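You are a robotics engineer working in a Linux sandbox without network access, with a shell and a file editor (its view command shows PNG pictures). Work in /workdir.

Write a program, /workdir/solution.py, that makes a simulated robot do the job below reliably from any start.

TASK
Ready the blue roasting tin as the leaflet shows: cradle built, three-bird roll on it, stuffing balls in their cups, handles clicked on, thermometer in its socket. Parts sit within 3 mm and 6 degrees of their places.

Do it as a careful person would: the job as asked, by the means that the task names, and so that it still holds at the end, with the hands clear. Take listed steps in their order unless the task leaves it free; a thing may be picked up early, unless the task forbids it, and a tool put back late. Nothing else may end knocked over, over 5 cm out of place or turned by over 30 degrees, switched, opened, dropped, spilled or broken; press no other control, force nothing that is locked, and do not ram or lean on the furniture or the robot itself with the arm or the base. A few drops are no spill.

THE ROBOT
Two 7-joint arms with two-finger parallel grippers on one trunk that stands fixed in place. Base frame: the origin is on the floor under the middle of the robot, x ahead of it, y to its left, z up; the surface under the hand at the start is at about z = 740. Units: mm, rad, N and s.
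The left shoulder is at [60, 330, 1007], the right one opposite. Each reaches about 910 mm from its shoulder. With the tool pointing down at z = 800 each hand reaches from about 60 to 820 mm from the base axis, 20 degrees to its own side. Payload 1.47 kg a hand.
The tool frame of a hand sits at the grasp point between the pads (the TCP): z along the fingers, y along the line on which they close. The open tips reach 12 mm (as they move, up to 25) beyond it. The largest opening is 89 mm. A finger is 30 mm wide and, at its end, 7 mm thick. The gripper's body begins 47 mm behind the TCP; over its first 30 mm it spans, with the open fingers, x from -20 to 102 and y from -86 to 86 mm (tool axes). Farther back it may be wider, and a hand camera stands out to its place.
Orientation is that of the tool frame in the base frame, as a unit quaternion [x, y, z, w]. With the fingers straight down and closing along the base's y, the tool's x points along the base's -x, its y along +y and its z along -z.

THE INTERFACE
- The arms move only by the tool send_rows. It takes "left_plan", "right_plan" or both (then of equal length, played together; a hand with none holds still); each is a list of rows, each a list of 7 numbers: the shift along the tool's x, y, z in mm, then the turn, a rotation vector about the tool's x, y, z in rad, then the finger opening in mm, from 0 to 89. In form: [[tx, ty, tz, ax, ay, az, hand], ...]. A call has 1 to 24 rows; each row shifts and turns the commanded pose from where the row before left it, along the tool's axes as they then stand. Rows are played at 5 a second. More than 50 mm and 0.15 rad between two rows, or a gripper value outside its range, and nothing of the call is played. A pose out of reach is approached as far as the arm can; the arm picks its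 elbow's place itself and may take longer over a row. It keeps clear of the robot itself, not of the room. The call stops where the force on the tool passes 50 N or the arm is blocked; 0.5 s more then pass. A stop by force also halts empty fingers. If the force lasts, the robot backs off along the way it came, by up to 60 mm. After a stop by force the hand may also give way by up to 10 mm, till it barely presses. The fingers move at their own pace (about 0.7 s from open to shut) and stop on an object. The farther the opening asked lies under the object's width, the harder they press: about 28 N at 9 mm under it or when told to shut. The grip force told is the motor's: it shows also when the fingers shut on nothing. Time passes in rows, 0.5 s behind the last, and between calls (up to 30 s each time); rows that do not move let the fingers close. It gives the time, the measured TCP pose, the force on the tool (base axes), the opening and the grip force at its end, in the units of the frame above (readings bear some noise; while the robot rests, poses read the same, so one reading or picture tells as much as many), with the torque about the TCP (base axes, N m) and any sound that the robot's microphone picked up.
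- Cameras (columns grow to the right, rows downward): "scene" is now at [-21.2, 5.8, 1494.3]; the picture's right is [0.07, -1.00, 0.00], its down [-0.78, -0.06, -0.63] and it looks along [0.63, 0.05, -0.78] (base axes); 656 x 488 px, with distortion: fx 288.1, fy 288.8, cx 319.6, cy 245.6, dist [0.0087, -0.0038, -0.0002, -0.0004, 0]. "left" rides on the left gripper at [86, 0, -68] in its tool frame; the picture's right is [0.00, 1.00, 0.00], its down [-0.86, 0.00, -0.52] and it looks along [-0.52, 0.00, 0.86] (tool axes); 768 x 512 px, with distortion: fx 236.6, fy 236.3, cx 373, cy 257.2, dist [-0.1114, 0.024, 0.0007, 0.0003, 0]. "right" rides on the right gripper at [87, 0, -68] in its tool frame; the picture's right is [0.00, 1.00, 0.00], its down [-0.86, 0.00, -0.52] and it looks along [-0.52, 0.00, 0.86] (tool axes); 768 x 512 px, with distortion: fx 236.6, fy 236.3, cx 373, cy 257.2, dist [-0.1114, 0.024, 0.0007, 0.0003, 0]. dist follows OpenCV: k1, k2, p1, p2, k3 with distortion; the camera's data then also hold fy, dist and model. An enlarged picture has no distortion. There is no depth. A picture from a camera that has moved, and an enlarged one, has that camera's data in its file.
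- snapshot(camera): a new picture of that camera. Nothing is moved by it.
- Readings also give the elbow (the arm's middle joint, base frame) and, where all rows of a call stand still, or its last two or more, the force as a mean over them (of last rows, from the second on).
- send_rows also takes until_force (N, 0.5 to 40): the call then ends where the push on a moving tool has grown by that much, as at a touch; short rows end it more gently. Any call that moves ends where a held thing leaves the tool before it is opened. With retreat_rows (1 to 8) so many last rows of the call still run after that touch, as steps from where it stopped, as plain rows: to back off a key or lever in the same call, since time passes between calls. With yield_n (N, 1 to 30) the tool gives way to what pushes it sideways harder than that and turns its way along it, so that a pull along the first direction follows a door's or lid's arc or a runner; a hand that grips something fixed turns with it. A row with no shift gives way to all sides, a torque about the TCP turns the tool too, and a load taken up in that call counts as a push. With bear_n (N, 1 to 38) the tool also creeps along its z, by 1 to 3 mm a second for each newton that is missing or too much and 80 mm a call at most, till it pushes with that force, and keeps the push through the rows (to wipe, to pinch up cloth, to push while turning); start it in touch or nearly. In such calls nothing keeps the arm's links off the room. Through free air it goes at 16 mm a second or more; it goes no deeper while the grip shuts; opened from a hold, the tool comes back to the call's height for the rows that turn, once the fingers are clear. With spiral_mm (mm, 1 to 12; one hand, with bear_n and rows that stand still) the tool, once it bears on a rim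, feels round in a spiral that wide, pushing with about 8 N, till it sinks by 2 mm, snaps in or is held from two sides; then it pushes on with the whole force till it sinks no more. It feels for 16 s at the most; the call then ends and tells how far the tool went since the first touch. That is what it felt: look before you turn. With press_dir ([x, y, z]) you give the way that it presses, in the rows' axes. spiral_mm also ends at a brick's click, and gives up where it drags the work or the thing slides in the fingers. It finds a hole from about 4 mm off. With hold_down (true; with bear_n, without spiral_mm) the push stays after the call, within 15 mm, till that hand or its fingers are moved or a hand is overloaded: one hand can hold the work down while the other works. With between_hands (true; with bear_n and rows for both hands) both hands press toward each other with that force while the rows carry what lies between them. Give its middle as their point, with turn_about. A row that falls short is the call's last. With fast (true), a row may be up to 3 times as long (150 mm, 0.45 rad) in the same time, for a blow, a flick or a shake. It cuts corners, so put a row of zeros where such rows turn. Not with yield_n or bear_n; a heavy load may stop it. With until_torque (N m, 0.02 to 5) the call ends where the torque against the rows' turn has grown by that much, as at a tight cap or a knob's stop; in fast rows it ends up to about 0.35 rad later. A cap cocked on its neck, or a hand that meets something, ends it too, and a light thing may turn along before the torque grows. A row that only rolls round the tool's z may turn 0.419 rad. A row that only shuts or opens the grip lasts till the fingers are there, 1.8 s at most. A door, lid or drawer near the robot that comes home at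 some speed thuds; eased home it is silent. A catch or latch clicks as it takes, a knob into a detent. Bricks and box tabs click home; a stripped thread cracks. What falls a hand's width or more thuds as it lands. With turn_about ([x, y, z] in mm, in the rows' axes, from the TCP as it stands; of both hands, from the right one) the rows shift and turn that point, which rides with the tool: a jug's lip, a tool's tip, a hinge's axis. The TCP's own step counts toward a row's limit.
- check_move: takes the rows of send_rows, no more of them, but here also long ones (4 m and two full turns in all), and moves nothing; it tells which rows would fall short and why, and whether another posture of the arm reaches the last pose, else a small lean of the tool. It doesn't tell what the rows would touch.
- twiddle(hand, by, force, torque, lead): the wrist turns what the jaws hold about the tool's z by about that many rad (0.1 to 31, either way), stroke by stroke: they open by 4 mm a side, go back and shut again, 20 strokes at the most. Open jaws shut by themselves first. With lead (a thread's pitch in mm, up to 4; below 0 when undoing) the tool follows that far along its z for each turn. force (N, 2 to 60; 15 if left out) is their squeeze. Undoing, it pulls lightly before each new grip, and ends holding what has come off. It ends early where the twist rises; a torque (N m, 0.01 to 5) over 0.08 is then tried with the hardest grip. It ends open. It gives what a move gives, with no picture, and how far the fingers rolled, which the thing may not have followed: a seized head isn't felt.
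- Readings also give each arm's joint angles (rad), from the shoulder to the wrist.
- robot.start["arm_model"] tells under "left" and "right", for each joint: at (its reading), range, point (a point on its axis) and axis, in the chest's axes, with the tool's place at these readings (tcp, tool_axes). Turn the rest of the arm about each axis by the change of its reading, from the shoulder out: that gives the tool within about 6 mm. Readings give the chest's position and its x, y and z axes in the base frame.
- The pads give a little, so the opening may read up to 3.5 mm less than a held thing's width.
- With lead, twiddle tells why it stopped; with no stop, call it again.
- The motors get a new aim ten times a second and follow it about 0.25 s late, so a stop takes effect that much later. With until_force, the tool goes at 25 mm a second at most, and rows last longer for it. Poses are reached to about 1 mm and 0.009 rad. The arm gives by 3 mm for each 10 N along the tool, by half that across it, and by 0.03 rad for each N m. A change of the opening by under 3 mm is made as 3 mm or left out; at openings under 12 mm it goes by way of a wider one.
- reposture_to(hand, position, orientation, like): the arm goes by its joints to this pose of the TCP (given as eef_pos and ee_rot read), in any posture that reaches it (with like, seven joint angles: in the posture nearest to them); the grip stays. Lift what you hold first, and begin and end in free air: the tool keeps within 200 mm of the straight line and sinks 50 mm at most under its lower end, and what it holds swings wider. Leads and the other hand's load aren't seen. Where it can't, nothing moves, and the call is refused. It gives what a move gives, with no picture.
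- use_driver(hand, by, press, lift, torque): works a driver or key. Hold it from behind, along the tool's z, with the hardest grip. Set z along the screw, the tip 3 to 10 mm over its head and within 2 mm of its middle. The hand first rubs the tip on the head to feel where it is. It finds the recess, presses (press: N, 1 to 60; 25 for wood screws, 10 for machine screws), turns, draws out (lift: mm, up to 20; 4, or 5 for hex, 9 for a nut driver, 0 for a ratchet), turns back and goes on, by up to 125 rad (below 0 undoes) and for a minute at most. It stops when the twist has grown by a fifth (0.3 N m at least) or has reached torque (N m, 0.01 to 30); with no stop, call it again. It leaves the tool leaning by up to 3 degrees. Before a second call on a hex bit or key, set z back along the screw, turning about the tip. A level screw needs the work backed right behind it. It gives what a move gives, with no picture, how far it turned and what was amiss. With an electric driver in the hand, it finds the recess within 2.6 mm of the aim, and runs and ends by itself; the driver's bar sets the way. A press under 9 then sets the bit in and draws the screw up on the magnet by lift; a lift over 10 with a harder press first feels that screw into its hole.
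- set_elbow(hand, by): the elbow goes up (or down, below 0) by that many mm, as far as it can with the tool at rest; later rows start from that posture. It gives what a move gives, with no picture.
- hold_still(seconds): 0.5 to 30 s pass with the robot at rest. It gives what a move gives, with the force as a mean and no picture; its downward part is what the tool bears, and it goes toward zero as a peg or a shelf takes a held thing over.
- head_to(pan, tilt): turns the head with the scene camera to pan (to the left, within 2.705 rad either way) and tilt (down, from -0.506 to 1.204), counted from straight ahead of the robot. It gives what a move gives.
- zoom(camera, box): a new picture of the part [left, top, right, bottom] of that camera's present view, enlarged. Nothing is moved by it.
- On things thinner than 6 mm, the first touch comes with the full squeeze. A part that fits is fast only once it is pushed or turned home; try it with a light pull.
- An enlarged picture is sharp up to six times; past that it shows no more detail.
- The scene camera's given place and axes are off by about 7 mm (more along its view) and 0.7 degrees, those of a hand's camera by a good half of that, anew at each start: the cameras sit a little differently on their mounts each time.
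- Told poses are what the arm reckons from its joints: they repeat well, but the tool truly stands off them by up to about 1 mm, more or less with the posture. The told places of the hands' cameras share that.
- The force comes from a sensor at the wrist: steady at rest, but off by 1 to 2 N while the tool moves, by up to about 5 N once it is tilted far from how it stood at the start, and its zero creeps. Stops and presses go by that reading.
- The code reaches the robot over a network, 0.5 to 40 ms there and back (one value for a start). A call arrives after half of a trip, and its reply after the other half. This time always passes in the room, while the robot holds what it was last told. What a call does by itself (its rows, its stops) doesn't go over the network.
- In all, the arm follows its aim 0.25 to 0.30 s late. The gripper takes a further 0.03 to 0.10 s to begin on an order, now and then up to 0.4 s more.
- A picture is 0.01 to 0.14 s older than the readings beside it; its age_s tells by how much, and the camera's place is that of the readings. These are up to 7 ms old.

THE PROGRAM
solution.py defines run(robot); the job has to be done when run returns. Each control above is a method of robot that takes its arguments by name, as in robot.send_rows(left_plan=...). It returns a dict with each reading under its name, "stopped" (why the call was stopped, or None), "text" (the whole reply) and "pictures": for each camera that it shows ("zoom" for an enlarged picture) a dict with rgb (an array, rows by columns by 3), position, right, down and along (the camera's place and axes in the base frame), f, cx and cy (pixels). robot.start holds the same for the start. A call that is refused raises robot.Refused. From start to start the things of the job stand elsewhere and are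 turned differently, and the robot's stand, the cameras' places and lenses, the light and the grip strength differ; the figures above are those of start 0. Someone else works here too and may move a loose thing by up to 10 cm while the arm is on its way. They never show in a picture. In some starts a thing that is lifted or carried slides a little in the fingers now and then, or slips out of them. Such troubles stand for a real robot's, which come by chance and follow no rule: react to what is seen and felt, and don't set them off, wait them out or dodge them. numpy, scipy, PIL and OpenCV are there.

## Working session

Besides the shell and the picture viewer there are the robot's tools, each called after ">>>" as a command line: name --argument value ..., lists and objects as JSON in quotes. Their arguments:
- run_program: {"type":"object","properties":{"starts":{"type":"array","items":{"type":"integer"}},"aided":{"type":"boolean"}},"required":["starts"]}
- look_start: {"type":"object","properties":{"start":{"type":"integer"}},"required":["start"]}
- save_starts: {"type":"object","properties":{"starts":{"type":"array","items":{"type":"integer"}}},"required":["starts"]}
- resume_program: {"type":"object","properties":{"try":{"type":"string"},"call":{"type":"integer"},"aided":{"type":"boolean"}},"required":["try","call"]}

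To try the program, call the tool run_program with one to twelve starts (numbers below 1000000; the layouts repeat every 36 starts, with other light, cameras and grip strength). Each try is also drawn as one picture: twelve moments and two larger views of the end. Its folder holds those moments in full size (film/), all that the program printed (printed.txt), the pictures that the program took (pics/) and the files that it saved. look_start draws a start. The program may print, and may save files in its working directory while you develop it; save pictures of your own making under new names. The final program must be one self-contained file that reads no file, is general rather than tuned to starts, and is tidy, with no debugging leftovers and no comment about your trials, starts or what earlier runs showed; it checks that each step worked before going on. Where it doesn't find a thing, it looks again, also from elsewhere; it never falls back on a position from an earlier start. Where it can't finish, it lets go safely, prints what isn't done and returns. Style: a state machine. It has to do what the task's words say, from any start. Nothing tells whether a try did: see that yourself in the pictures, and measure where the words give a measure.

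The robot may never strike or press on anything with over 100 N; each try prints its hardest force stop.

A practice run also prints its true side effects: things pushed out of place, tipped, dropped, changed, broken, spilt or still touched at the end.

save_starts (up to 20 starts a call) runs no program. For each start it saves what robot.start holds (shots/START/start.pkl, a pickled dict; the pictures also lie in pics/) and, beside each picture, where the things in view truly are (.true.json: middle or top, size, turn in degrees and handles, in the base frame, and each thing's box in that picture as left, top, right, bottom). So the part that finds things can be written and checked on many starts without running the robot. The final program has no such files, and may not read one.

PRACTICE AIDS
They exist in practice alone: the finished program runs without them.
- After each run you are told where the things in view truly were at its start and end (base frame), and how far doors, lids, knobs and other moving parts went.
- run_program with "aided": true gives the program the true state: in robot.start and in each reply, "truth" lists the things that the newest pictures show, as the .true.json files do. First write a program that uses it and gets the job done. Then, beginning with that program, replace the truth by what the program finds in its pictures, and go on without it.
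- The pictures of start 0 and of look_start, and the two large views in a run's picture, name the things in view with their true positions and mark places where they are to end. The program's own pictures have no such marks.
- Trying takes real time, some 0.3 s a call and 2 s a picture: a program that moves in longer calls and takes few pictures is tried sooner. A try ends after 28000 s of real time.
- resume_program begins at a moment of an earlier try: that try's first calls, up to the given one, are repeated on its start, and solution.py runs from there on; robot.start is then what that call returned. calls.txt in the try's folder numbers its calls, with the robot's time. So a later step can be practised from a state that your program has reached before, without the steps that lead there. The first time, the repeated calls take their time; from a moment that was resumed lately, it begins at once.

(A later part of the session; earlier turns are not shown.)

```bash
cd /workdir && sed -n 1020,1500p solution.py
```

```text
BODY_BOXES = np.array([[(-26, 0, -85), (26, 52, -47)], [(-38, 0, -170), (38, 52, -85)],
                       [(-56, 0, -126), (0, 20, -83)], [(68, 0, -105), (106, 20, -58)],
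                       [(25, 0, -135), (90, 12, -88)]], float)


def box_distance(points, boxes):
    outside = np.maximum(boxes[:, None, 0] - points, points - boxes[:, None, 1])
    return np.sqrt((outside.clip(0) ** 2).sum(-1)) + outside.max(-1).clip(None, 0)


def link_distance(points, a, b):
    along = ((points - a) @ (b - a) / ((b - a) @ (b - a))).clip(0, 1)
    return np.linalg.norm(points - a - along[:, None] * (b - a), axis=1)


class Clutter:
    """Points on everything that hand and arm have to keep clear of."""

    FAR = 30.0

    def __init__(self, points):
        points = points[np.unique(np.rint(points / 1.5) @ [1e8, 1e4, 1], return_index=True)[1]]
        self.points = points[points[:, 2] > TABLE + 2]
        self.tall = self.points[self.points[:, 2] > TABLE + 60]
        self.tree = cKDTree(self.points)
        self.patches = {}

    def gap_to(self, points):
        return min(self.tree.query(points, distance_upper_bound=self.FAR)[0].min(), self.FAR)

    def near(self, point):
        cell = tuple(np.rint(point / 30) * 30)
        if cell not in self.patches:
            self.patches[cell] = self.points[self.tree.query_ball_point(cell, 185)]
        return self.patches[cell]

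    def round_hand(self, T, gap, most=FAR):
        """Free space round the gripper at pose T."""
        boxes = np.r_[finger_boxes(gap), BODY_BOXES]
        slope = T[2, :3]
        lowest = ((T[2, 3] + boxes[:, :, 0] * slope[0]).min(1) + (boxes[:, :, 2] * slope[2]).min(1)
                  - boxes[:, 1, 1] * abs(slope[1]))
        x, y, z = local = T[:3, :3].T @ (self.near(carry(T, (20, 0, -65))) - T[:3, 3]).T
        np.abs(y, out=y)
        half = np.where(z > -47 + most, 15, np.where(x > 0, 106, 56))
        local = local[:, (z < 25 + most) & (np.abs(x) < half + most) & (y < min(gap / 2 + 52, 86) + most)]
        return min(box_distance(local.T, boxes).min(initial=most), 2 * (lowest.min() - TABLE))

    def round_arm(self, side, T):
        """Free space round the wrist and the forearm."""
        _, elbow, wrist = posture(side, T)
        neck, flange = carry(T, [(0, 0, -185), (0, 0, -255)])
        hinge, middle = 35 * unit(np.cross(wrist - elbow, T[:3, 2])), 0.6 * wrist + 0.4 * elbow
        links = ((neck, flange, 50), (flange, wrist, 52), (wrist - hinge, wrist + hinge, 52), (wrist, middle, 62),
                 (middle, elbow, 84))
        return min(min(link_distance(self.tall, a, b).min(initial=1e3), min(a[2], b[2]) - TABLE) - radius
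                   for a, b, radius in links)

    def round(self, side, T, gap, most=FAR):
        return min(self.round_hand(T, gap, most), self.round_arm(side, T) / 2)


def tool_pose(place, yaw, lean=(0.0, 0.0)):
    """Fingers down, the camera's side toward yaw; lean (degrees along x and y) swings the fingertips that way."""
    return twist([*place, lean[1], -lean[0], 0]) @ turn(Z, yaw) @ turn(X, 180)


def tool_angles(T):
    """The yaw and lean of tool_pose."""
    lean = unit(T[:2, 2]) * np.degrees(np.arccos(np.clip(-T[2, 2], -1, 1)))
    return yaw_of(inverse(tool_pose((0, 0, 0), 0, lean) @ turn(X, 180)) @ T), lean


def raised(T, by):
    return shift(0, 0, by) @ T


def sweep(side, A, B):
    """Poses in a straight line from A to B, with the wrist turning the way that keeps it off its stop."""
    ends = []
    for T in (A, B):
        yaw, lean = tool_angles(T)
        x, y = T[:2, 3] - shoulder(side)[:2]
        bearing = np.degrees(np.arctan2(y, x) + side * posture(side, T)[0][6])
        ends.append(np.r_[T[:3, 3], bearing + wrap(yaw - bearing), lean])
    change = ends[1] - ends[0]
    count = int(max(np.linalg.norm(change[:3]) / 20, np.linalg.norm(change[3:]) / 6)) + 2
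    return np.array([tool_pose(v[:3], v[3], v[4:]) for v in np.linspace(*ends, count)])


# ---------------------------------------------------------------- cameras and hands

class Camera:
    """Takes enlarged pictures; mount corrects the camera's told pose."""

    def __init__(self, robot, name):
        self.robot, self.name = robot, name
        self.lens = robot.start["pictures"][name]
        self.mount = np.eye(4)

    def picture(self, pose, points):
        """A picture that holds the points, with the camera at pose.

        The place told with a picture stands a little off the arm's readings, so the one derived from these is kept."""
        size = np.array(self.lens["rgb"].shape[1::-1])
        local = carry(inverse(pose @ self.mount), points)
        plane = (local[:, :2] / np.maximum(local[:, 2:], 10)).clip(-1.6, 1.6)
        square = (plane ** 2).sum(1, keepdims=True).clip(0, 2.5)
        k1, k2 = self.lens.get("dist", (0, 0))[:2]
        pixels = self.lens["f"] * plane * (1 + k1 * square + k2 * square ** 2) + [self.lens["cx"], self.lens["cy"]]
        low, high = pixels.min(0).clip(0, size), pixels.max(0).clip(0, size)
        half = size * np.clip(((high - low) / size).max(), 1 / 6, 0.98) / 2
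        middle = ((low + high) / 2).clip(half, size - half)
        box = [int(v) for v in np.r_[middle - half, middle + half]]
        data = self.robot.zoom(camera=self.name, box=box)["pictures"]["zoom"]
        picture = Picture(dict(data, position=pose[:3, 3]), self.mount)
        return picture


def paced(path, speed):
    """One pose a row along the path; fast moves ease in and out."""
    steps = np.array([untwist(inverse(A) @ B) for A, B in zip(path, path[1:])])
    lengths = np.maximum(np.linalg.norm(steps[:, :3], axis=1), 5.5 * np.linalg.norm(steps[:, 3:], axis=1)) + 1e-6
    marks = np.r_[0, np.cumsum(lengths)]
    pace = np.ones(int(np.ceil(marks[-1] * 5 / speed)))
    if speed > 60 and marks[-1] > 8:
        pace = np.r_[0.25, 0.6, pace[1:], 0.6, 0.25]
    poses = []
    for mark in np.cumsum(pace) / pace.sum() * marks[-1]:
        k = min(np.searchsorted(marks, mark), len(steps)) - 1
        poses.append(path[k] @ twist(steps[k] * (mark - marks[k]) / lengths[k]))
    return poses


class Hand:
    """One arm with its gripper and camera. aim is the commanded pose, pose the measured one.

    rest is out of the head's view of the table. The arm gets there by its joints from gate, where the upper arm stands
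    upright, which keeps the elbow off the wall. failures are poses at which something went wrong. tip is where the fingers truly stand in the
    told tool frame, and bias is how far off this arm reckons the tin."""

    def __init__(self, robot, name):
        self.robot, self.name = robot, name
        self.side = 1 if name == "left" else -1
        self.camera, self.tip = Camera(robot, name), np.eye(4)
        self.note(robot.start)
        self.aim, self.opening = self.pose, min(self.gap, 89.0)
        self.parked, self.failures, self.bias = False, [], np.eye(4)
        self.camera_on_tool = inverse(self.pose) @ camera_pose(self.camera.lens)
        self.rest = tool_pose(parking_place(self.side), 0)
        self.gate = tool_pose((520, 200 * self.side, 1100), 0)

    def note(self, reply):
        def read(key):
            return np.array(reply[f"{self.name}_{key}"], float)

        told = shift(*read("eef_pos"))
        told[:3, :3] = Rotation.from_quat(read("ee_rot")).as_matrix()
        self.pose = told @ self.tip
        self.force, self.torque, self.joints = read("ft_force"), read("wrist_torque"), read("joint angles")
        self.gap, self.squeeze, self.elbow = float(read("finger_gap")), float(read("gripper_force")), read("elbow")
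        self.stopped = reply["stopped"]
        self.slipped = "left the tool" in (self.stopped or "")
        self.snapped = any(line.startswith("heard") and "snap" in line for line in reply["text"].splitlines())

    def move_tip(self, by):
        self.tip, self.pose, self.aim = self.tip @ by, self.pose @ by, self.aim @ by
        self.camera_on_tool = inverse(by) @ self.camera_on_tool

    def play(self, poses, **options):
        """Passes through the poses, one a row. False if the move was cut short."""
        for first in range(0, len(poses), 24):
            path = [self.aim, *poses[first:first + 24]]
            steps = [untwist(inverse(A) @ B) for A, B in zip(path, path[1:])]
            told = (untwist(self.tip @ twist(step) @ inverse(self.tip)) for step in steps)
            rows = [[*step[:3].tolist(), *np.radians(step[3:]).tolist(), float(self.opening)] for step in told]
            self.note(self.robot.send_rows(**{self.name + "_plan": rows}, **options))
            self.aim = path[-1]
            if self.stopped:
                passed = (A @ twist(step * share) for A, step in zip(path, steps) for share in np.linspace(0, 1, 21))
                self.aim = min(passed, key=lambda T: sum(apart(T, self.pose)))
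            if self.stopped or "until_force" not in options:
                self.track()
            if self.stopped:
                return False
        return True

    def track(self):
        """Rows are relative, so aim can drift from what the arm is really told: this keeps it near the measured pose."""
        error = untwist(inverse(self.aim) @ self.pose).reshape(2, 3)
        excess = (np.linalg.norm(error, axis=1, keepdims=True) - [[1.0], [0.55]]).clip(0)
        self.aim = self.aim @ twist((unit(error) * excess).ravel())

    def follow(self, legs, speed=200.0, **options):
        """Moves along the legs (lists of poses) at up to speed, in mm/s."""
        poses = [self.aim]
        for leg in legs:
            poses += paced([poses[-1], *leg], speed)
        return self.play(poses[1:] + poses[-1:] * (not options), **options)

    def go(self, T, speed=120.0, **options):
        return self.follow([[T]], speed, **options)

    def feel(self, T, speed, force):
        """Moves to T, unless it meets something first. True if it did."""
        speed = max(speed, apart(self.aim, T)[0] / 4.6)
        return not self.go(T, speed, until_force=force)

    def press(self, force):
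        """Pushes straight down in short steps till something snaps or the force is reached, and eases off again.

        The arm gives outward as it pushes, so the aim is drawn in to match. True if something snapped."""
        aim, start, free, snapped = self.aim, self.pose[:3, 3], self.force, False
        outward = unit((start - shoulder(self.side))[:2])
        for _ in range(16):
            if snapped or self.force[2] - free[2] > force:
                break
            aside = 0.3 * (self.force - free)[:2] - 0.5 * (self.pose[:3, 3] - start)[:2] - 0.75 * outward
            self.play([shift(*aside, -2.5) @ self.aim], until_force=40)
            snapped = self.snapped
        self.follow([[raised(aim, self.pose[2, 3] - start[2])]], 30, until_force=40)
        return snapped

    def settle(self, T, within=0.25):
        """Goes to T and corrects what the arm falls short by sideways."""
        self.go(T, 60)
        for _ in range(4):
            error = T[:2, 3] - self.pose[:2, 3]
            if np.linalg.norm(error) > within:
                self.go(shift(*0.8 * error) @ self.aim)

    def open_to(self, opening):
        self.opening = float(np.clip(opening, 0, 89))
        self.play([self.aim])

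    def pinch(self, opening, squeeze):
        """Shuts the fingers on something soft, a little farther each time, till they hold it steadily with that squeeze."""
        for _ in range(5):
            self.open_to(opening)
            for _ in range(4):
                gap, force = self.gap, self.squeeze
                if self.play([self.aim]) and abs(self.gap - gap) < 0.6 and abs(self.squeeze - force) < 1.6:
                    break
            if self.squeeze > squeeze:
                break
            self.open_to(opening + 3.5)
            opening -= 1.1

    def swing_to(self, T):
        """Goes to T by the joints, into the elbow-up posture."""
        try:
            self.note(self.robot.reposture_to(hand=self.name, position=(T @ inverse(self.tip))[:3, 3].tolist(),
                                              orientation=Rotation.from_matrix(T[:3, :3]).as_quat().tolist(),
                                              like=posture(self.side, T)[0].tolist()))
        except self.robot.Refused as refusal:
            return False
        self.aim = self.pose if self.stopped else T
        return not self.stopped

    def raise_elbow(self, room):
        """Brings the elbow back up if it has drifted too far for an arm with that much room."""
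        if np.linalg.norm(self.elbow - posture(self.side, self.aim)[1]) > np.clip(room - 20, 22, 70):
            self.swing_to(self.aim)

    def picture(self, points):
        """A picture of the points. It also tells where the tool stood, and the fingers as solids."""
        picture = self.camera.picture(self.pose @ self.camera_on_tool, points)
        picture.tool = picture.told @ inverse(self.camera_on_tool)
        fingers = Shape(mesh=100.0)
        for (low, high), k in itertools.product(finger_boxes(self.gap), (1, -1)):
            fingers.box(low * [1, k, 1], high * [1, k, 1])
        picture.screens = picture.fingers = list(fingers.solids_at(picture.tool))
        return picture


# ---------------------------------------------------------------- what is known about the table

class Setback(Exception):
    """A step didn't work out."""


class World:
    """Poses are in the base frame, but that of the held part is in the tool frame.

    doubts are finds that a close look did not bear out. sightings counts close looks at the tin where it now stands."""

    def __init__(self, hands=()):
        self.hands, self.steps = hands, leaflet_steps()
        self.room = Thing(ROOM, flat(230, 570, TABLE, 0))
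        self.tin = self.tray = self.stand = self.held = None
        self.leaflets, self.racks, self.loose, self.doubts = [], {}, [], []
        self.lumps, self.cached, self.sightings = np.zeros((0, 3)), (None, None), 0

    @property
    def places(self):
        return [place for step in self.steps for place in step]

    @property
    def placed(self):
        return [place.part for place in self.places if place.part]

    def due(self):
        """The next place to fill: of the empty ones in the first unfinished step, the hardest to reach."""
        def distance(place):
            return min(np.linalg.norm((self.tin.pose @ place.pose)[:3, 3] - shoulder(side)) for side in (1, -1))

        empty = ([place for place in step if not place.part] for step in self.steps)
        return max(next(filter(None, empty), []), key=distance, default=None)

    def missing(self, kind):
        return kind.count - sum(thing.kind is kind for thing in (*self.placed, *self.loose, self.held) if thing)

    def mistakes(self):
        return [thing for thing in self.doubts if sum(overlap(thing, other) for other in self.doubts) > 1]

    def things(self, without=None):
        things = self.room, *self.leaflets, *self.racks.values(), self.tin, self.tray, self.stand, *self.placed, *self.loose
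        return [thing for thing in things if thing and thing is not without]

    def clutter(self, without=None):
        things = self.things(without)
        state = (len(self.lumps), *(thing.pose.tobytes() for thing in things))
        if state != self.cached[0]:
            self.cached = state, Clutter(np.concatenate([self.lumps] + [thing.skin for thing in things]))
        return self.cached[1]

    def bounds(self):
        """The corners of the part of the table on which the kit may lie."""
        return self.room.pose[:2, 3] + [10, -980], self.room.pose[:2, 3] + [770, -10]

    def in_tin(self, point):
        return (np.abs(carry(inverse(self.tin.pose), point)[:2]) < (148, 108)).all()

    def floor(self, point):
        on_tray = self.tray and (np.abs(carry(inverse(self.tray.pose), point)[:2]) < 116).all()
        return TABLE + TIN_FLOOR * bool(on_tray or self.in_tin(point))

    def move_tin(self, T):
        self.tin.pose = flat(*T[:2, 3], TABLE, yaw_of(T))
        for place in self.places:
            if place.part:
                place.part.pose = self.tin.pose @ place.pose

    def install(self, thing, place):
        self.loose.remove(thing)
        place.part, thing.pose = thing, self.tin.pose @ place.pose

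    def shade(self, pictures, thing):
        """Tells the pictures what may stand between them and the thing."""
        near = [other for other in self.things(thing) if np.linalg.norm(other.pose[:3, 3] - thing.pose[:3, 3]) < 290]
        for picture in pictures:
            picture.screens = [*picture.fingers, *(solid for other in near for solid in other.solids)]
            if self.held and picture.fingers and thing.kind not in (self.held.kind, self.held.kind.squashed):
                picture.screens += list(self.held.kind.shape.solids_at(picture.tool @ self.held.pose))

    def fit(self, pictures, thing, *spans, moves=()):
        """The thing's pose by close pictures, or None if they don't bear it out.

        A later span, or the thing after one of the moves, has to fit clearly better."""
        kind, best, needed, seen = thing.kind, None, -np.inf, False
        self.shade(pictures, thing)
        for way, span in itertools.product((np.eye(4), *moves), spans):
            T, proof = kind.locate(pictures, thing.pose @ way, (np.reshape(span, (2, 3)) @ np.abs(way[:3, :3]).round()).ravel())
            seen = seen or proof > kind.proof
            if proof > needed:
                best, needed = T, proof + 0.07
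        return best if seen else None

    def find_room(self, picture, span):
        T, proof = locate([picture], ROOM.shape, self.room.pose, [span, span, 0, 0, 0, 0], 1.0)
        if proof < 0.2:
            raise Setback("the table's edges are not in sight")
        return T

    def find_leaflets(self, view):
        T, proof = locate([view.picture], LEAFLET.shape, self.room.pose @ shift(608, -430), [100, 100, 0, 0, 0, 3], 1.5)
        if proof < 0.4:
            raise Setback("the leaflet is not in sight")
        self.leaflets = [Thing(LEAFLET, T), Thing(LEAFLET, T @ shift(-12, -715))]

    def find_tin(self, view):
        if self.tin and self.in_view(view, self.tin, 1.5):
            return
        found = view.hunt(TIN, *self.bounds(), wipe=False)
        if not found:
            raise Setback("the tin is not in sight")
        ends, self.sightings = [found[0].pose @ flip for flip in HALF_TURNS], 0
        if self.placed:
            self.move_tin(min(ends, key=lambda T: apart(T, self.tin.pose)[1]))
        else:
            self.tin = Thing(TIN, max(ends, key=lambda T: support([view.picture], TIN.shape, T)))

    def share_shown(self, pictures, thing):
        """How much of the thing's outline is in these pictures and not hidden by something else."""
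        def count(framed):
            return sum(len(picture.outline(thing.kind.shape, thing.pose, framed=framed)[0]) for picture in pictures)

        self.shade(pictures, thing)
        shown = count(True)
        for picture in pictures:
            picture.screens = []
        return shown / max(count(False), 1)

    def in_view(self, view, thing, share):
        """Whether the view shows the thing about where it is thought to be, with that share of the usual proof."""
        self.shade([view.whole], thing)
        proof = locate([view.whole], thing.kind.shape, thing.pose, level_span(thing.pose, 5, 0), 1.0)[1]
        return bool(proof > share * thing.kind.proof)

    def forget_absent(self, view):
        self.loose = [thing for thing in self.loose
                      if self.share_shown([view.whole], thing) < 0.5 or self.in_view(view, thing, 0.7)]

    def hunt(self, view, kind, count=1):
        things = view.hunt(kind, *self.bounds(), count, self.loose + self.mistakes()) if count > 0 else []
        for thing in things:
            height = thing.pose[2, 3] + self.floor(thing.pose[:3, 3]) - TABLE
            thing.pose[:3, 3] = view.picture.at_height(view.picture.project(thing.pose[:3, 3]), height)
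        return things

    def find_parts(self, view):
        """Adds the loose parts that the view shows clearly to those that are known. Returns those that need a close look."""
        for thing in (*self.leaflets, self.tin, *self.placed, *self.loose):
            view.cover(thing)
        self.tray = self.tray or next(iter(view.hunt(TRAY, *self.bounds(), wipe=False)), None)
        self.stand = self.stand or next(iter(self.hunt(view, STAND)), None)
        if self.stand:
            view.cover(self.stand)
        for kind in (ROLL, BALL, HANDLE):
            self.loose += self.hunt(view, kind, self.missing(kind))
        for kind, rack in RACKS.items():
            for row in self.hunt(view, rack.row, self.missing(kind) // kind.count):
                self.racks[kind] = Thing(rack.kind, row.pose)
                self.loose += [Thing(kind, row.pose @ slot) for slot in rack.slots]
        suspects = [thing for kind in RACKS for thing in self.hunt(view, kind, self.missing(kind))]
        for thing in filter(None, (self.tray, *self.racks.values())):
            view.cover(thing)
        lumps = view.lumps()
        self.lumps = lumps[lumps[:, 0] > self.bounds()[0][0]]
        view.wipe(morph(view.masks["tinted"] | view.masks["brown"], cv2.MORPH_DILATE, 9))
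        if self.missing(THERMOMETER):
            suspects += self.hunt(view, THERMOMETER, 2)
            suspects += [Thing(THERMOMETER, self.stand.pose @ IN_STAND)] if self.stand else []
        return suspects

    def verify(self, pictures, place, tolerance):
        """Measures a part against its place. One that is off counts as loose again, and one that isn't seen as lost."""
        thing = place.part
        spans = [[6, 6, 1, 0, 0, 0]] if thing.kind is BALL else [[6, 6, 0, 0, 0, 3], [6, 6, 6, 3, 3, 3]]
        T = self.fit(pictures, thing, *spans)
        if T is not None:
            if np.linalg.norm((T - thing.pose)[:3, 3] * [1, 1, 0.6]) < tolerance + thing.kind.leeway:
                return True
            thing.pose = T
            self.loose.append(thing)
        place.part = None
        return False

    def verify_shown(self, pictures, kinds, tolerance):
        for place in self.places:
            if place.part and place.kind in kinds and self.share_shown(pictures, place.part) > 0.65:
                self.verify(pictures, place, tolerance)

    def adopt(self):
        """Counts loose parts as placed that already sit in a place of the present step."""
        step = next((step for step in self.steps if not all(place.part for place in step)), [])
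        for place, thing in itertools.product(step, self.loose):
            if not place.part and thing.kind is place.kind and thing.kind is not HANDLE and thing in self.loose:
                twins = self.tin.pose @ place.pose @ np.array(place.kind.twins)
                if any(distance < 1.5 and angle < 8 for distance, angle in (apart(T, thing.pose) for T in twins)):
                    self.install(thing, place)

    def take_stock(self, pictures):
        """Checks the known parts against close pictures; those that have gone count as missing."""
        for thing in list(self.loose):
            if self.share_shown(pictures, thing) > 0.65:
                T = self.fit(pictures, thing, level_span(thing.pose, 6, 4, 2, 1), level_span(thing.pose, 14, 9, 3, 3))
                if T is None:
                    self.loose.remove(thing)
                else:
                    thing.pose = T
```

```bash
cd /workdir && sed -n 1500,1950p solution.py
```

```text
                    thing.pose = T

    def could_lie(self, thing):
        """Whether the thing would rest on the table or on something known, rather than be sunk in or float."""
        lowest, (low, high) = thing.skin[:, 2].min() - TABLE, self.bounds()
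        if (thing.pose[:2, 3] < low - 10).any() or (thing.pose[:2, 3] > high + 10).any():
            return False
        return -4 < lowest < 8 or (lowest > 0 and self.clutter().gap_to(thing.skin) < 6)

    def find_strays(self, pictures, kind, point, reach, certainty):
        """Adds the missing parts of a kind that the pictures show for certain within reach of point. Returns likely ones.

        A part that shows right at the point, where it was suspected, needs less proof."""
        while self.missing(kind):
            found = strays(self, pictures, kind, point, reach)
            if not found or found[0][1] < certainty - 0.14 * (np.linalg.norm(found[0][0].pose[:3, 3] - point) < 4):
                return [thing for thing, proof in found[:2] if proof > kind.proof]
            thing = found[0][0]
            self.loose.append(thing)
            self.lumps = self.lumps[cKDTree(thing.skin[:, :2]).query(self.lumps[:, :2])[0] > 25]
        return []


def best_find(finds):
    return max(finds, key=lambda find: find[1])


def strays(world, pictures, kind, point, reach):
    """Things of a kind that would account for what the known things leave unexplained, with their proof, the best first."""
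    known, leads = world.things(), []
    rests = [T for some in kind.rests.values() for T in some] + list(kind.tumbles)
    for picture in pictures:
        picture.screens = [*picture.fingers, *(solid for board in world.leaflets for solid in board.solids)]
        view = Overview(from_above([picture], point - reach - 130, point + reach + 130))
        view.picture.screens = picture.screens
        view.picture = view.picture.without(known)
        for board in world.leaflets:
            view.cover(board)
        leads += view.leads(kind, kind.colour or "edges", rests, point[:2] - reach, point[:2] + reach, True)[:15]
    views, tried, found = [picture.without(known) for picture in pictures], [], []
    for _, T in sorted(leads, key=lambda lead: -lead[0]):
        if len(tried) < 14 and not any(distance < 10 and angle < 15 for distance, angle in (apart(T, S) for S in tried)):
            tried.append(T)
            T, proof = best_find(kind.locate(views, T, level_span(T, *span), 1.0) for span in ((12, 6, 20, 12), (24, 10, 20, 20)))
            if proof > 0.7 * kind.proof:
                found.append(best_find([(T, proof), kind.locate(views, T, level_span(T, 7, 6, 7, 12))]))
    things, others = [], [other for other in world.loose + world.placed if other.kind is kind]
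    for T, proof in sorted(found, key=lambda find: -find[1]):
        thing = Thing(kind, T)
        if world.could_lie(thing) and not any(apart(other.pose, T)[0] < 5 for other in others):
            things.append((thing, proof))
            others.append(thing)
    return things


# ---------------------------------------------------------------- choosing grips and paths

HOVER, LEAST_ROOM = 70.0, 0.6


@dataclass(eq=False)
class Move:
    """One hand takes a thing with the tool at pick, and lets go of it with the tool at put.

    place is None where the thing is only shifted, and grip too where the fingers, open by opening, only drag it.
    stopover holds the pose on the table that the thing is shifted to, if one is planned."""

    hand: Hand
    thing: Thing
    grip: Grip
    opening: float
    pick: np.ndarray
    put: np.ndarray
    place: Place = None
    stopover: tuple = ()


def backed(T, by=HOVER):
    return T @ shift(0, 0, -by)


class Options:
    """Tool poses for one end of a move, by grip, site and twin. The room round one is checked once it is a favourite.

    The fingers open by spread beyond the grip's width, and the tool needs room to rise by lift. ease widens the arm's limits."""

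    def __init__(self, hand, holds, sites, clutter_at, spread, lift=50, ease=0.0):
        self.hand, self.holds, self.clutter_at, self.spread, self.lift = hand, holds, clutter_at, spread, lift
        self.poses = poses = sites @ np.array([grip.pose for grip in holds])[:, None, None]
        lean = np.degrees(np.arccos(np.clip(-poses[..., 2, 2], -1, 1)))
        heights = sites[..., 2, 3] - sites[..., 2, 3].min(-1, keepdims=True)
        self.costs = np.where(lean < 62, 0.03 * lean + 0.5 * heights, np.inf)
        for variants in (poses, backed(poses), raised(poses, lift)):
            able = np.isfinite(self.costs)
            self.costs[able] += strain(hand.side, variants[able], ease) / 3
        for T in hand.failures:
            self.costs += 6 * (np.abs(poses - T).max(-2) @ [25, 25, 25, 1] < 9)
        self.checked = np.zeros(self.costs.shape, bool)

    def best(self):
        return self.costs.reshape(len(self.costs), -1).min(1)

    def favourite(self, k):
        return (k, *np.unravel_index(self.costs[k].argmin(), self.costs.shape[1:]))

    def settled(self, k):
        """Whether the favourite with grip k has been checked before; checks it otherwise."""
        index = self.favourite(k)
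        if self.checked[index]:
            return True
        T, clutter, shut, room = self.poses[index], self.clutter_at(index[1]), self.holds[k].width, 12.0
        wide, risen = shut + self.spread, raised(T, self.lift)
        for pose, gap in ((T, wide), (T, shut), (backed(T, 20), wide), (backed(T), wide), (raised(T, 0.4 * self.lift), shut),
                          (risen, shut)):
            room = clutter.round_hand(pose, gap, room) if room > LEAST_ROOM else room
        for pose in (T, backed(T), risen):
            room = min(room, clutter.round_arm(self.hand.side, pose) / 2) if room > LEAST_ROOM else room
        self.costs[index] += 6 / room - 6 / 12 if room > LEAST_ROOM else np.inf
        self.checked[index] = True
        return False


def best_pair(pairs):
    """Of pairs of Options (picks and puts, one pair a hand, the first preferred) the easiest two poses with the same grip.

    Returns the hand, the grip, the site's number and the two poses; None if there are none."""
    holds = pairs[0][0].holds
    extras = np.add.outer(0.7 * np.arange(len(pairs)), [grip.cost for grip in holds])
    totals = np.array([picks.best() + puts.best() for picks, puts in pairs]) + extras
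    while np.isfinite(totals.min()):
        choice, k = np.unravel_index(totals.argmin(), totals.shape)
        picks, puts = pairs[choice]
        if all(options.settled(k) for options in sorted((puts, picks), key=lambda options: options.costs.size)):
            pick = picks.favourite(k)
            return picks.hand, holds[k], pick[1], picks.poses[pick], puts.poses[puts.favourite(k)]
        totals[choice, k] = picks.costs[k].min() + puts.costs[k].min() + extras[choice, k]
    return None


def plan_move(world, hands, things, goals, rough=False):
    """The easiest way to take one of the things to one of the goal poses, or None."""
    kind = things[0].kind
    holds = [grip for grip in kind.grips if rough or not grip.rough]
    starts = np.array([thing.pose for thing in things])[:, None] @ np.array(kind.twins)
    round_thing = functools.cache(lambda k: world.clutter(things[k]))
    round_goal = world.clutter(things[0] if len(things) == 1 else None)
    found = best_pair([(Options(hand, holds, starts, round_thing, kind.margin),
                        Options(hand, holds, np.array(goals)[None], lambda _: round_goal, kind.slack)) for hand in hands])
    if found is None:
        return None
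    hand, grip, site, pick, put = found
    return Move(hand, things[site], grip, grip.width + kind.margin, pick, put, stopover=(put @ inverse(grip.pose),))


def plan_put(world, hand, width, goals):
    """The best of the goal poses for the thing that the hand holds, or None."""
    held, clutter = world.held, world.clutter()
    puts = Options(hand, [Grip(inverse(held.pose), width)], np.array(goals)[None], lambda _: clutter, held.kind.slack,
                   ease=0.08)
    while np.isfinite(puts.best()[0]):
        if puts.settled(0):
            return goals[puts.favourite(0)[2]]
    return None


def seats(world, place):
    """All the poses in which a part may be let go of at its place."""
    twins = place.kind.twins
    if place.kind is BALL:
        twins = [raised(T, by) for T in spins(Z, (90, 98, 82), HALF_TURNS) for by in (0, 5, 9)]
    return world.tin.pose @ raised(place.pose, place.drop) @ np.array(twins)


def free_spots(world, without=None):
    """Spots on the free table in front of the robot, the handiest first."""
    xs, ys = np.arange(max(world.bounds()[0][0] + 60, 300), 640, 20), np.arange(-300, 400, 20)
    spots = np.array([spot for spot in itertools.product(xs, ys) if world.floor((*spot, 0)) == TABLE])
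    spots = spots[cKDTree(world.clutter(without).points[:, :2]).query(spots)[0] > 45]
    return spots[np.argsort(np.linalg.norm((spots - [400, 0]) * [1, 1.3], axis=1))]


def rest_spots(world, thing, lay, count=14):
    """Poses in which the thing could be laid down on the free table in that way."""
    kind, low = thing.kind, world.bounds()[0]
    taken, chosen, poses = cKDTree(world.clutter(thing).points[:, :2]), [], []
    yaws = np.arange(0, 360 if lay[2, 2] < 0.9 else kind.period or 1, 30)
    for spot in free_spots(world, thing):
        if len(chosen) < count and all(np.linalg.norm(spot - other) > 50 for other in chosen):
            turned = [flat(*spot, TABLE, yaw) @ lay for yaw in yaws]
            turned = [T for T in turned if taken.query(carry(T, kind.shape.skin[::5])[:, :2])[0].min() > 25
                      and carry(T, kind.shape.skin)[:, 0].min() > low[0] + 25]
            chosen, poses = chosen + [spot] * bool(turned), poses + turned
    return poses


def plan_relay(world, hands, things, goals):
    """A move to a spot on the table from which the goals are reached: at once, or by way of the kind's earlier lays.

    The spots that best suit the move onward are tried first, then those that best suit the move there."""
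    kind, twins = things[0].kind, np.array(things[0].kind.twins)
    for remove, lay in enumerate(kind.lays):
        stops, reached = [Thing(kind, T) for T in rest_spots(world, things[0], lay)], []
        for onward_first in [True] * 4 + [False] * 3:
            if not (stops and len(goals)):
                break
            if onward_first:
                onward = plan_move(world, world.hands, stops, goals, rough=remove > 0)
                move = onward and plan_move(world, hands, things, onward.thing.pose @ twins, rough=True)
                stop = onward and onward.thing
            else:
                move = plan_move(world, hands, things, np.concatenate([stop.pose @ twins for stop in stops]), rough=True)
                stop = move and min(stops, key=lambda stop: np.abs(stop.pose @ twins - move.stopover[0]).max((1, 2)).min())
                onward = move and plan_move(world, world.hands, [stop], goals, rough=remove > 0)
            if move and onward:
                return move
            if not stop:
                break
            reached += list(stop.pose @ twins) if onward else []
            stops.remove(stop)
        goals = reached
    return None


@functools.cache
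def hooks():
    """Poses of the shut fingers just behind a handle, down at the floor or only over its upper edge.

    The origin is on the floor, and x points into the handle's side."""
    outline, poses = Shape(1.5), []
    for (low, high), k in itertools.product(finger_boxes(0)[:3], (1, -1)):
        outline.box(low * [1, k, 1], high * [1, k, 1], edges=True)
    for lean, bearing, yaw in itertools.product((5, 16, 27, 36, 44, 51), range(0, 360, 30), range(0, 360, 30)):
        T = tool_pose((0, 0, 0), yaw, lean * turn(Z, bearing)[:2, 0])
        for height, play in ((2.5, 3), (9, 1.5)):
            points = carry(T, outline.points)
            lowest = points[:, 2].min()
            points = points[points[:, 2] < lowest + 16 - height]
            front = points[points[:, 0] > points[:, 0].max() - 1.5]
            if front[:, 2].min() < lowest + 3 or np.ptp(points[:, 0]) < 50:
                pose = shift(-play - points[:, 0].max(), -front[:, 1].mean(), height - lowest) @ T
                poses.append(Grip(pose, 0, 0.05 * (20 - np.ptp(front[:, 1])) + 0.03 * np.ptp(points[:, 0]) + 0.2 * height))
    return poses


def pushed(thing, contact, step):
    """Where a thing on the floor goes when a point of it is pushed along by a short step."""
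    lever = contact - thing.pose[:3, 3]
    spread = thing.kind.shape.skin.var(0).sum()
    angle = np.degrees(np.cross(lever, step)[2] / (spread + lever[:2] @ lever[:2]))
    return Thing(thing.kind, flat(*contact + step, angle) @ shift(*-contact) @ thing.pose)


def shoves(world, thing):
    """For each place at a handle's sides and ends: its pose, the poses to which it could be pushed, and what each gains."""
    clutter, spot = world.clutter(thing), free_spots(world)[0]
    base = flat(*thing.pose[:2, 3], world.floor(thing.pose[:3, 3]), yaw_of(thing.pose))
    faces = [flat(along, -9, 0, 90) for along in (0, 25, -25, 52, -52)] + [shift(-66)]
    least, tall = min(clutter.gap_to(thing.skin) - 0.5, 4), cKDTree(clutter.tall[:, :2])

    def remoteness(thing):
        headroom = min(tall.query(thing.pose[:2, 3])[0], 70)
        return np.linalg.norm(thing.skin[:, :2] - spot, axis=1).mean() - 2 * min(clutter.gap_to(thing.skin), 12) - 1.5 * headroom

    for face in (base @ twin @ face for twin in HALF_TURNS for face in faces):
        ends, gains = [], []
        for skew in (0, 20, -20):
            step, moved = 10 * (face @ turn(Z, skew))[:3, 0], thing
            for count in range(1, 9):
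                moved = pushed(moved, face[:3, 3] + (count - 1) * step, step)
                if clutter.gap_to(moved.skin) < least or apart(moved.pose, thing.pose)[1] > 35:
                    break
                gain = remoteness(thing) - remoteness(moved)
                if gain > 4:
                    ends, gains = ends + [shift(*(count + 0.3) * step) @ face], gains + [gain]
        if ends:
            yield face, np.array(ends), np.array(gains)


def plan_drag(world, hands, things):
    """A move that sets the shut fingers against one of the handles and brings it toward free room, or None."""
    choices = [(thing, *shove) for thing in things for shove in shoves(world, thing)]
    for thing, face, ends, gains in sorted(choices, key=lambda choice: -choice[-1].max()):
        clutter = world.clutter(thing)
        pairs = [[Options(hand, hooks(), sites, lambda _: clutter, 0, 0) for sites in (face[None, None], ends[None])]
                 for hand in hands]
        for _, puts in pairs:
            puts.costs -= 0.08 * gains
        found = best_pair(pairs)
        if found:
            hand, _, _, pick, put = found
            if clutter.round(hand.side, (pick + put) / 2, 0) > LEAST_ROOM:
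                return Move(hand, thing, None, 0, pick, put)
    return None


def plan_step(world, hands, things, place):
    """A move straight to the place, or else one that makes such a move possible."""
    goals = seats(world, place)
    move = plan_move(world, hands, things, goals)
    if move:
        move.place, move.stopover = place, ()
    move = move or plan_relay(world, hands, things, goals)
    return move or (plan_drag(world, hands, things) if place.kind is HANDLE else None)


def within_reach(side, T):
    """T, drawn in toward the shoulder as far as the arm needs."""
    inward = unit((shoulder(side) - T[:3, 3]) * [1, 1, 0])
    poses = np.array([shift(*(inward * by)) @ T for by in range(0, 200, 10)])
    return poses[(posture(side, poses)[0][:, 3] > 0.66).argmax()]


def detours(side, A, B):
    """Ways from A to B as lists of stops: straight, then over ever higher arches, then round by chance."""
    def lifted(T, height):
        return within_reach(side, raised(T, height - T[2, 3])) if height > T[2, 3] else T

    for height in (0, 850, 875, 900, 930, 970):
        yield [A, lifted(A, height), lifted(B, height), B]
    random = np.random.default_rng(0)
    for k in range(400):
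        stops = []
        for near, far in ((A, B), (B, A)):
            T = (near if random.random() < 0.7 else far).copy()
            T[:3, 3] = near[:3, 3] + (far - near)[:3, 3] * random.uniform(0, 0.5)
            scatter = (30 + k / 3) * random.normal([-0.4, -0.4 * side, 0.8], 0.7)
            scatter[2] = max(scatter[2], min(A[2, 3], B[2, 3]) - T[2, 3])
            stops.append(within_reach(side, shift(*scatter) @ T))
        yield [A, *stops, B]


def plan_path(hand, goal, clutter, load=None):
    """Straight legs from the hand's pose to goal that keep clear, or None. load: points on what the hand holds."""
    def room(T):
        space = clutter.round(hand.side, T, max(hand.opening, hand.gap), 16)
        if load is not None:
            points = carry(T, load)
            space = min(space, clutter.gap_to(points), points[:, 2].min() - TABLE)
        return space

    def passable(path):
        if np.abs(np.diff(posture(hand.side, path)[0], axis=0)).max() > 0.6:
            return False
        if np.isinf(strain(hand.side, path[2:], 0.15)).any():
            return False
        needs = np.min([0.7 * space - 1 + 0.08 * np.linalg.norm(path[:, :3, 3] - T[:3, 3], axis=1)
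                        for T, space in ends], 0)
        return all(room(path[k]) >= min(needs[k], 14) for k in np.random.default_rng(0).permutation(len(path)))

    ends = [(T, room(T)) for T in (hand.aim, goal)]
    for stops in detours(hand.side, hand.aim, goal):
        legs = [sweep(hand.side, A, B) for A, B in zip(stops, stops[1:]) if A is not B]
        if passable(np.concatenate(legs)):
            return legs
    return None


def stretches(legs, angle):
    """The legs, cut up and grouped so that the tool turns by about angle at most in a group: the elbow drifts as it turns."""
    groups = [[]]
    for leg in legs:
        first, *others = np.array_split(leg, int(sum(apart(A, B)[1] for A, B in zip(leg, leg[1:])) / angle) + 1)
        groups[-1].append(first)
        groups += [[piece] for piece in others]
    return groups


def viewpoint(hand, clutter, point, distance, twist_by=0.0):
    """A pose from which the hand's camera sees the point, the camera's side turned by twist_by from outward."""
    outward = unit((point - shoulder(hand.side))[:2])
    yaw = np.degrees(np.arctan2(outward[1], outward[0])) + twist_by
    for farther, lean, slant in itertools.product((0, 40, 90), (0, 15, 30), (26, 13, 0)):
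        T = tool_pose((0, 0, 0), yaw, outward * lean)
        ray = carry(T @ turn(Y, -slant), Z)
        T = shift(*(point - (distance + farther) * ray - carry(T, hand.camera_on_tool[:3, 3]))) @ T
        if strain(hand.side, T) < 3 and clutter.round(hand.side, T, hand.opening) > 18:
            return T
    return None


# ---------------------------------------------------------------- the job

PATIENCE, TOLERANCE = 8, 2.1
ROUND_THE_TIN = [(0, 0), (-240, 130), (-240, -130), (0, 280), (0, -280), (170, 130), (170, -130), (-240, 360), (-240, -360)]
PROBES = [(0.0, 0.0)] + [radius * turn(Z, angle)[:2, 0] for radius, step in ((1.6, 60), (3.1, 36))
                         for angle in range(0, 360, step)]


class State(Enum):
    START = auto()
    CALIBRATE = auto()
    SURVEY = auto()
    SEARCH = auto()
    CONFIRM = auto()
    CHOOSE = auto()
    AIM = auto()
    DRAG = auto()
    GRASP = auto()
    LIFT = auto()
    CARRY = auto()
    SEAT = auto()
    RELEASE = auto()
    CLICK = auto()
    CHECK = auto()
    INSPECT = auto()
    RECOVER = auto()
    FINISH = auto()
    DONE = auto()


def round_about(thing, margin):
    """Points that frame a thing in a picture."""
    skin = thing.kind.shape.skin
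    return carry(thing.pose, list(itertools.product(*zip(skin.min(0) - margin, skin.max(0) + margin))))


def squared_up(T):
    """The pose (tool frame) of a part, once the pads have pressed its sides flat against them."""
    normal = T[:3, np.abs(T[1, :3]).argmax()]
    out = twist([0, 0, 0, *np.degrees(np.cross(normal * np.sign(normal[1]), Y))]) @ T
    out[:3, 3] = T[:3, 3]
    return out


class Job:
    """The state machine. Each state is a method that returns the next state; a Setback leads to RECOVER.

    setbacks, and shifts of parts on the table, are counted since the last part went in. seen is the held part's pose as
    the hand's camera last had it. leads are spots near which a missing part may be, and suspects may be such parts."""

    def __init__(self, robot):
        self.robot = robot
        self.hands = [Hand(robot, "left"), Hand(robot, "right")]
        self.scene = Camera(robot, "scene")
        self.world = World(tuple(self.hands))
        self.move = self.seen = self.trouble = None
        self.calibrated, self.setbacks, self.shifts = False, 0, 0
        self.inspections, self.leads, self.suspects = [], [], []

    def run(self, state=State.START):
        while state is not State.DONE:
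            try:
                state = getattr(self, state.name.lower())()
            except Exception as setback:
                self.trouble, state = setback, State.FINISH if state is State.RECOVER else State.RECOVER

    # ------------------------------------------------------------ moving and looking

    @property
    def hand(self):
        return self.hands[0]
```

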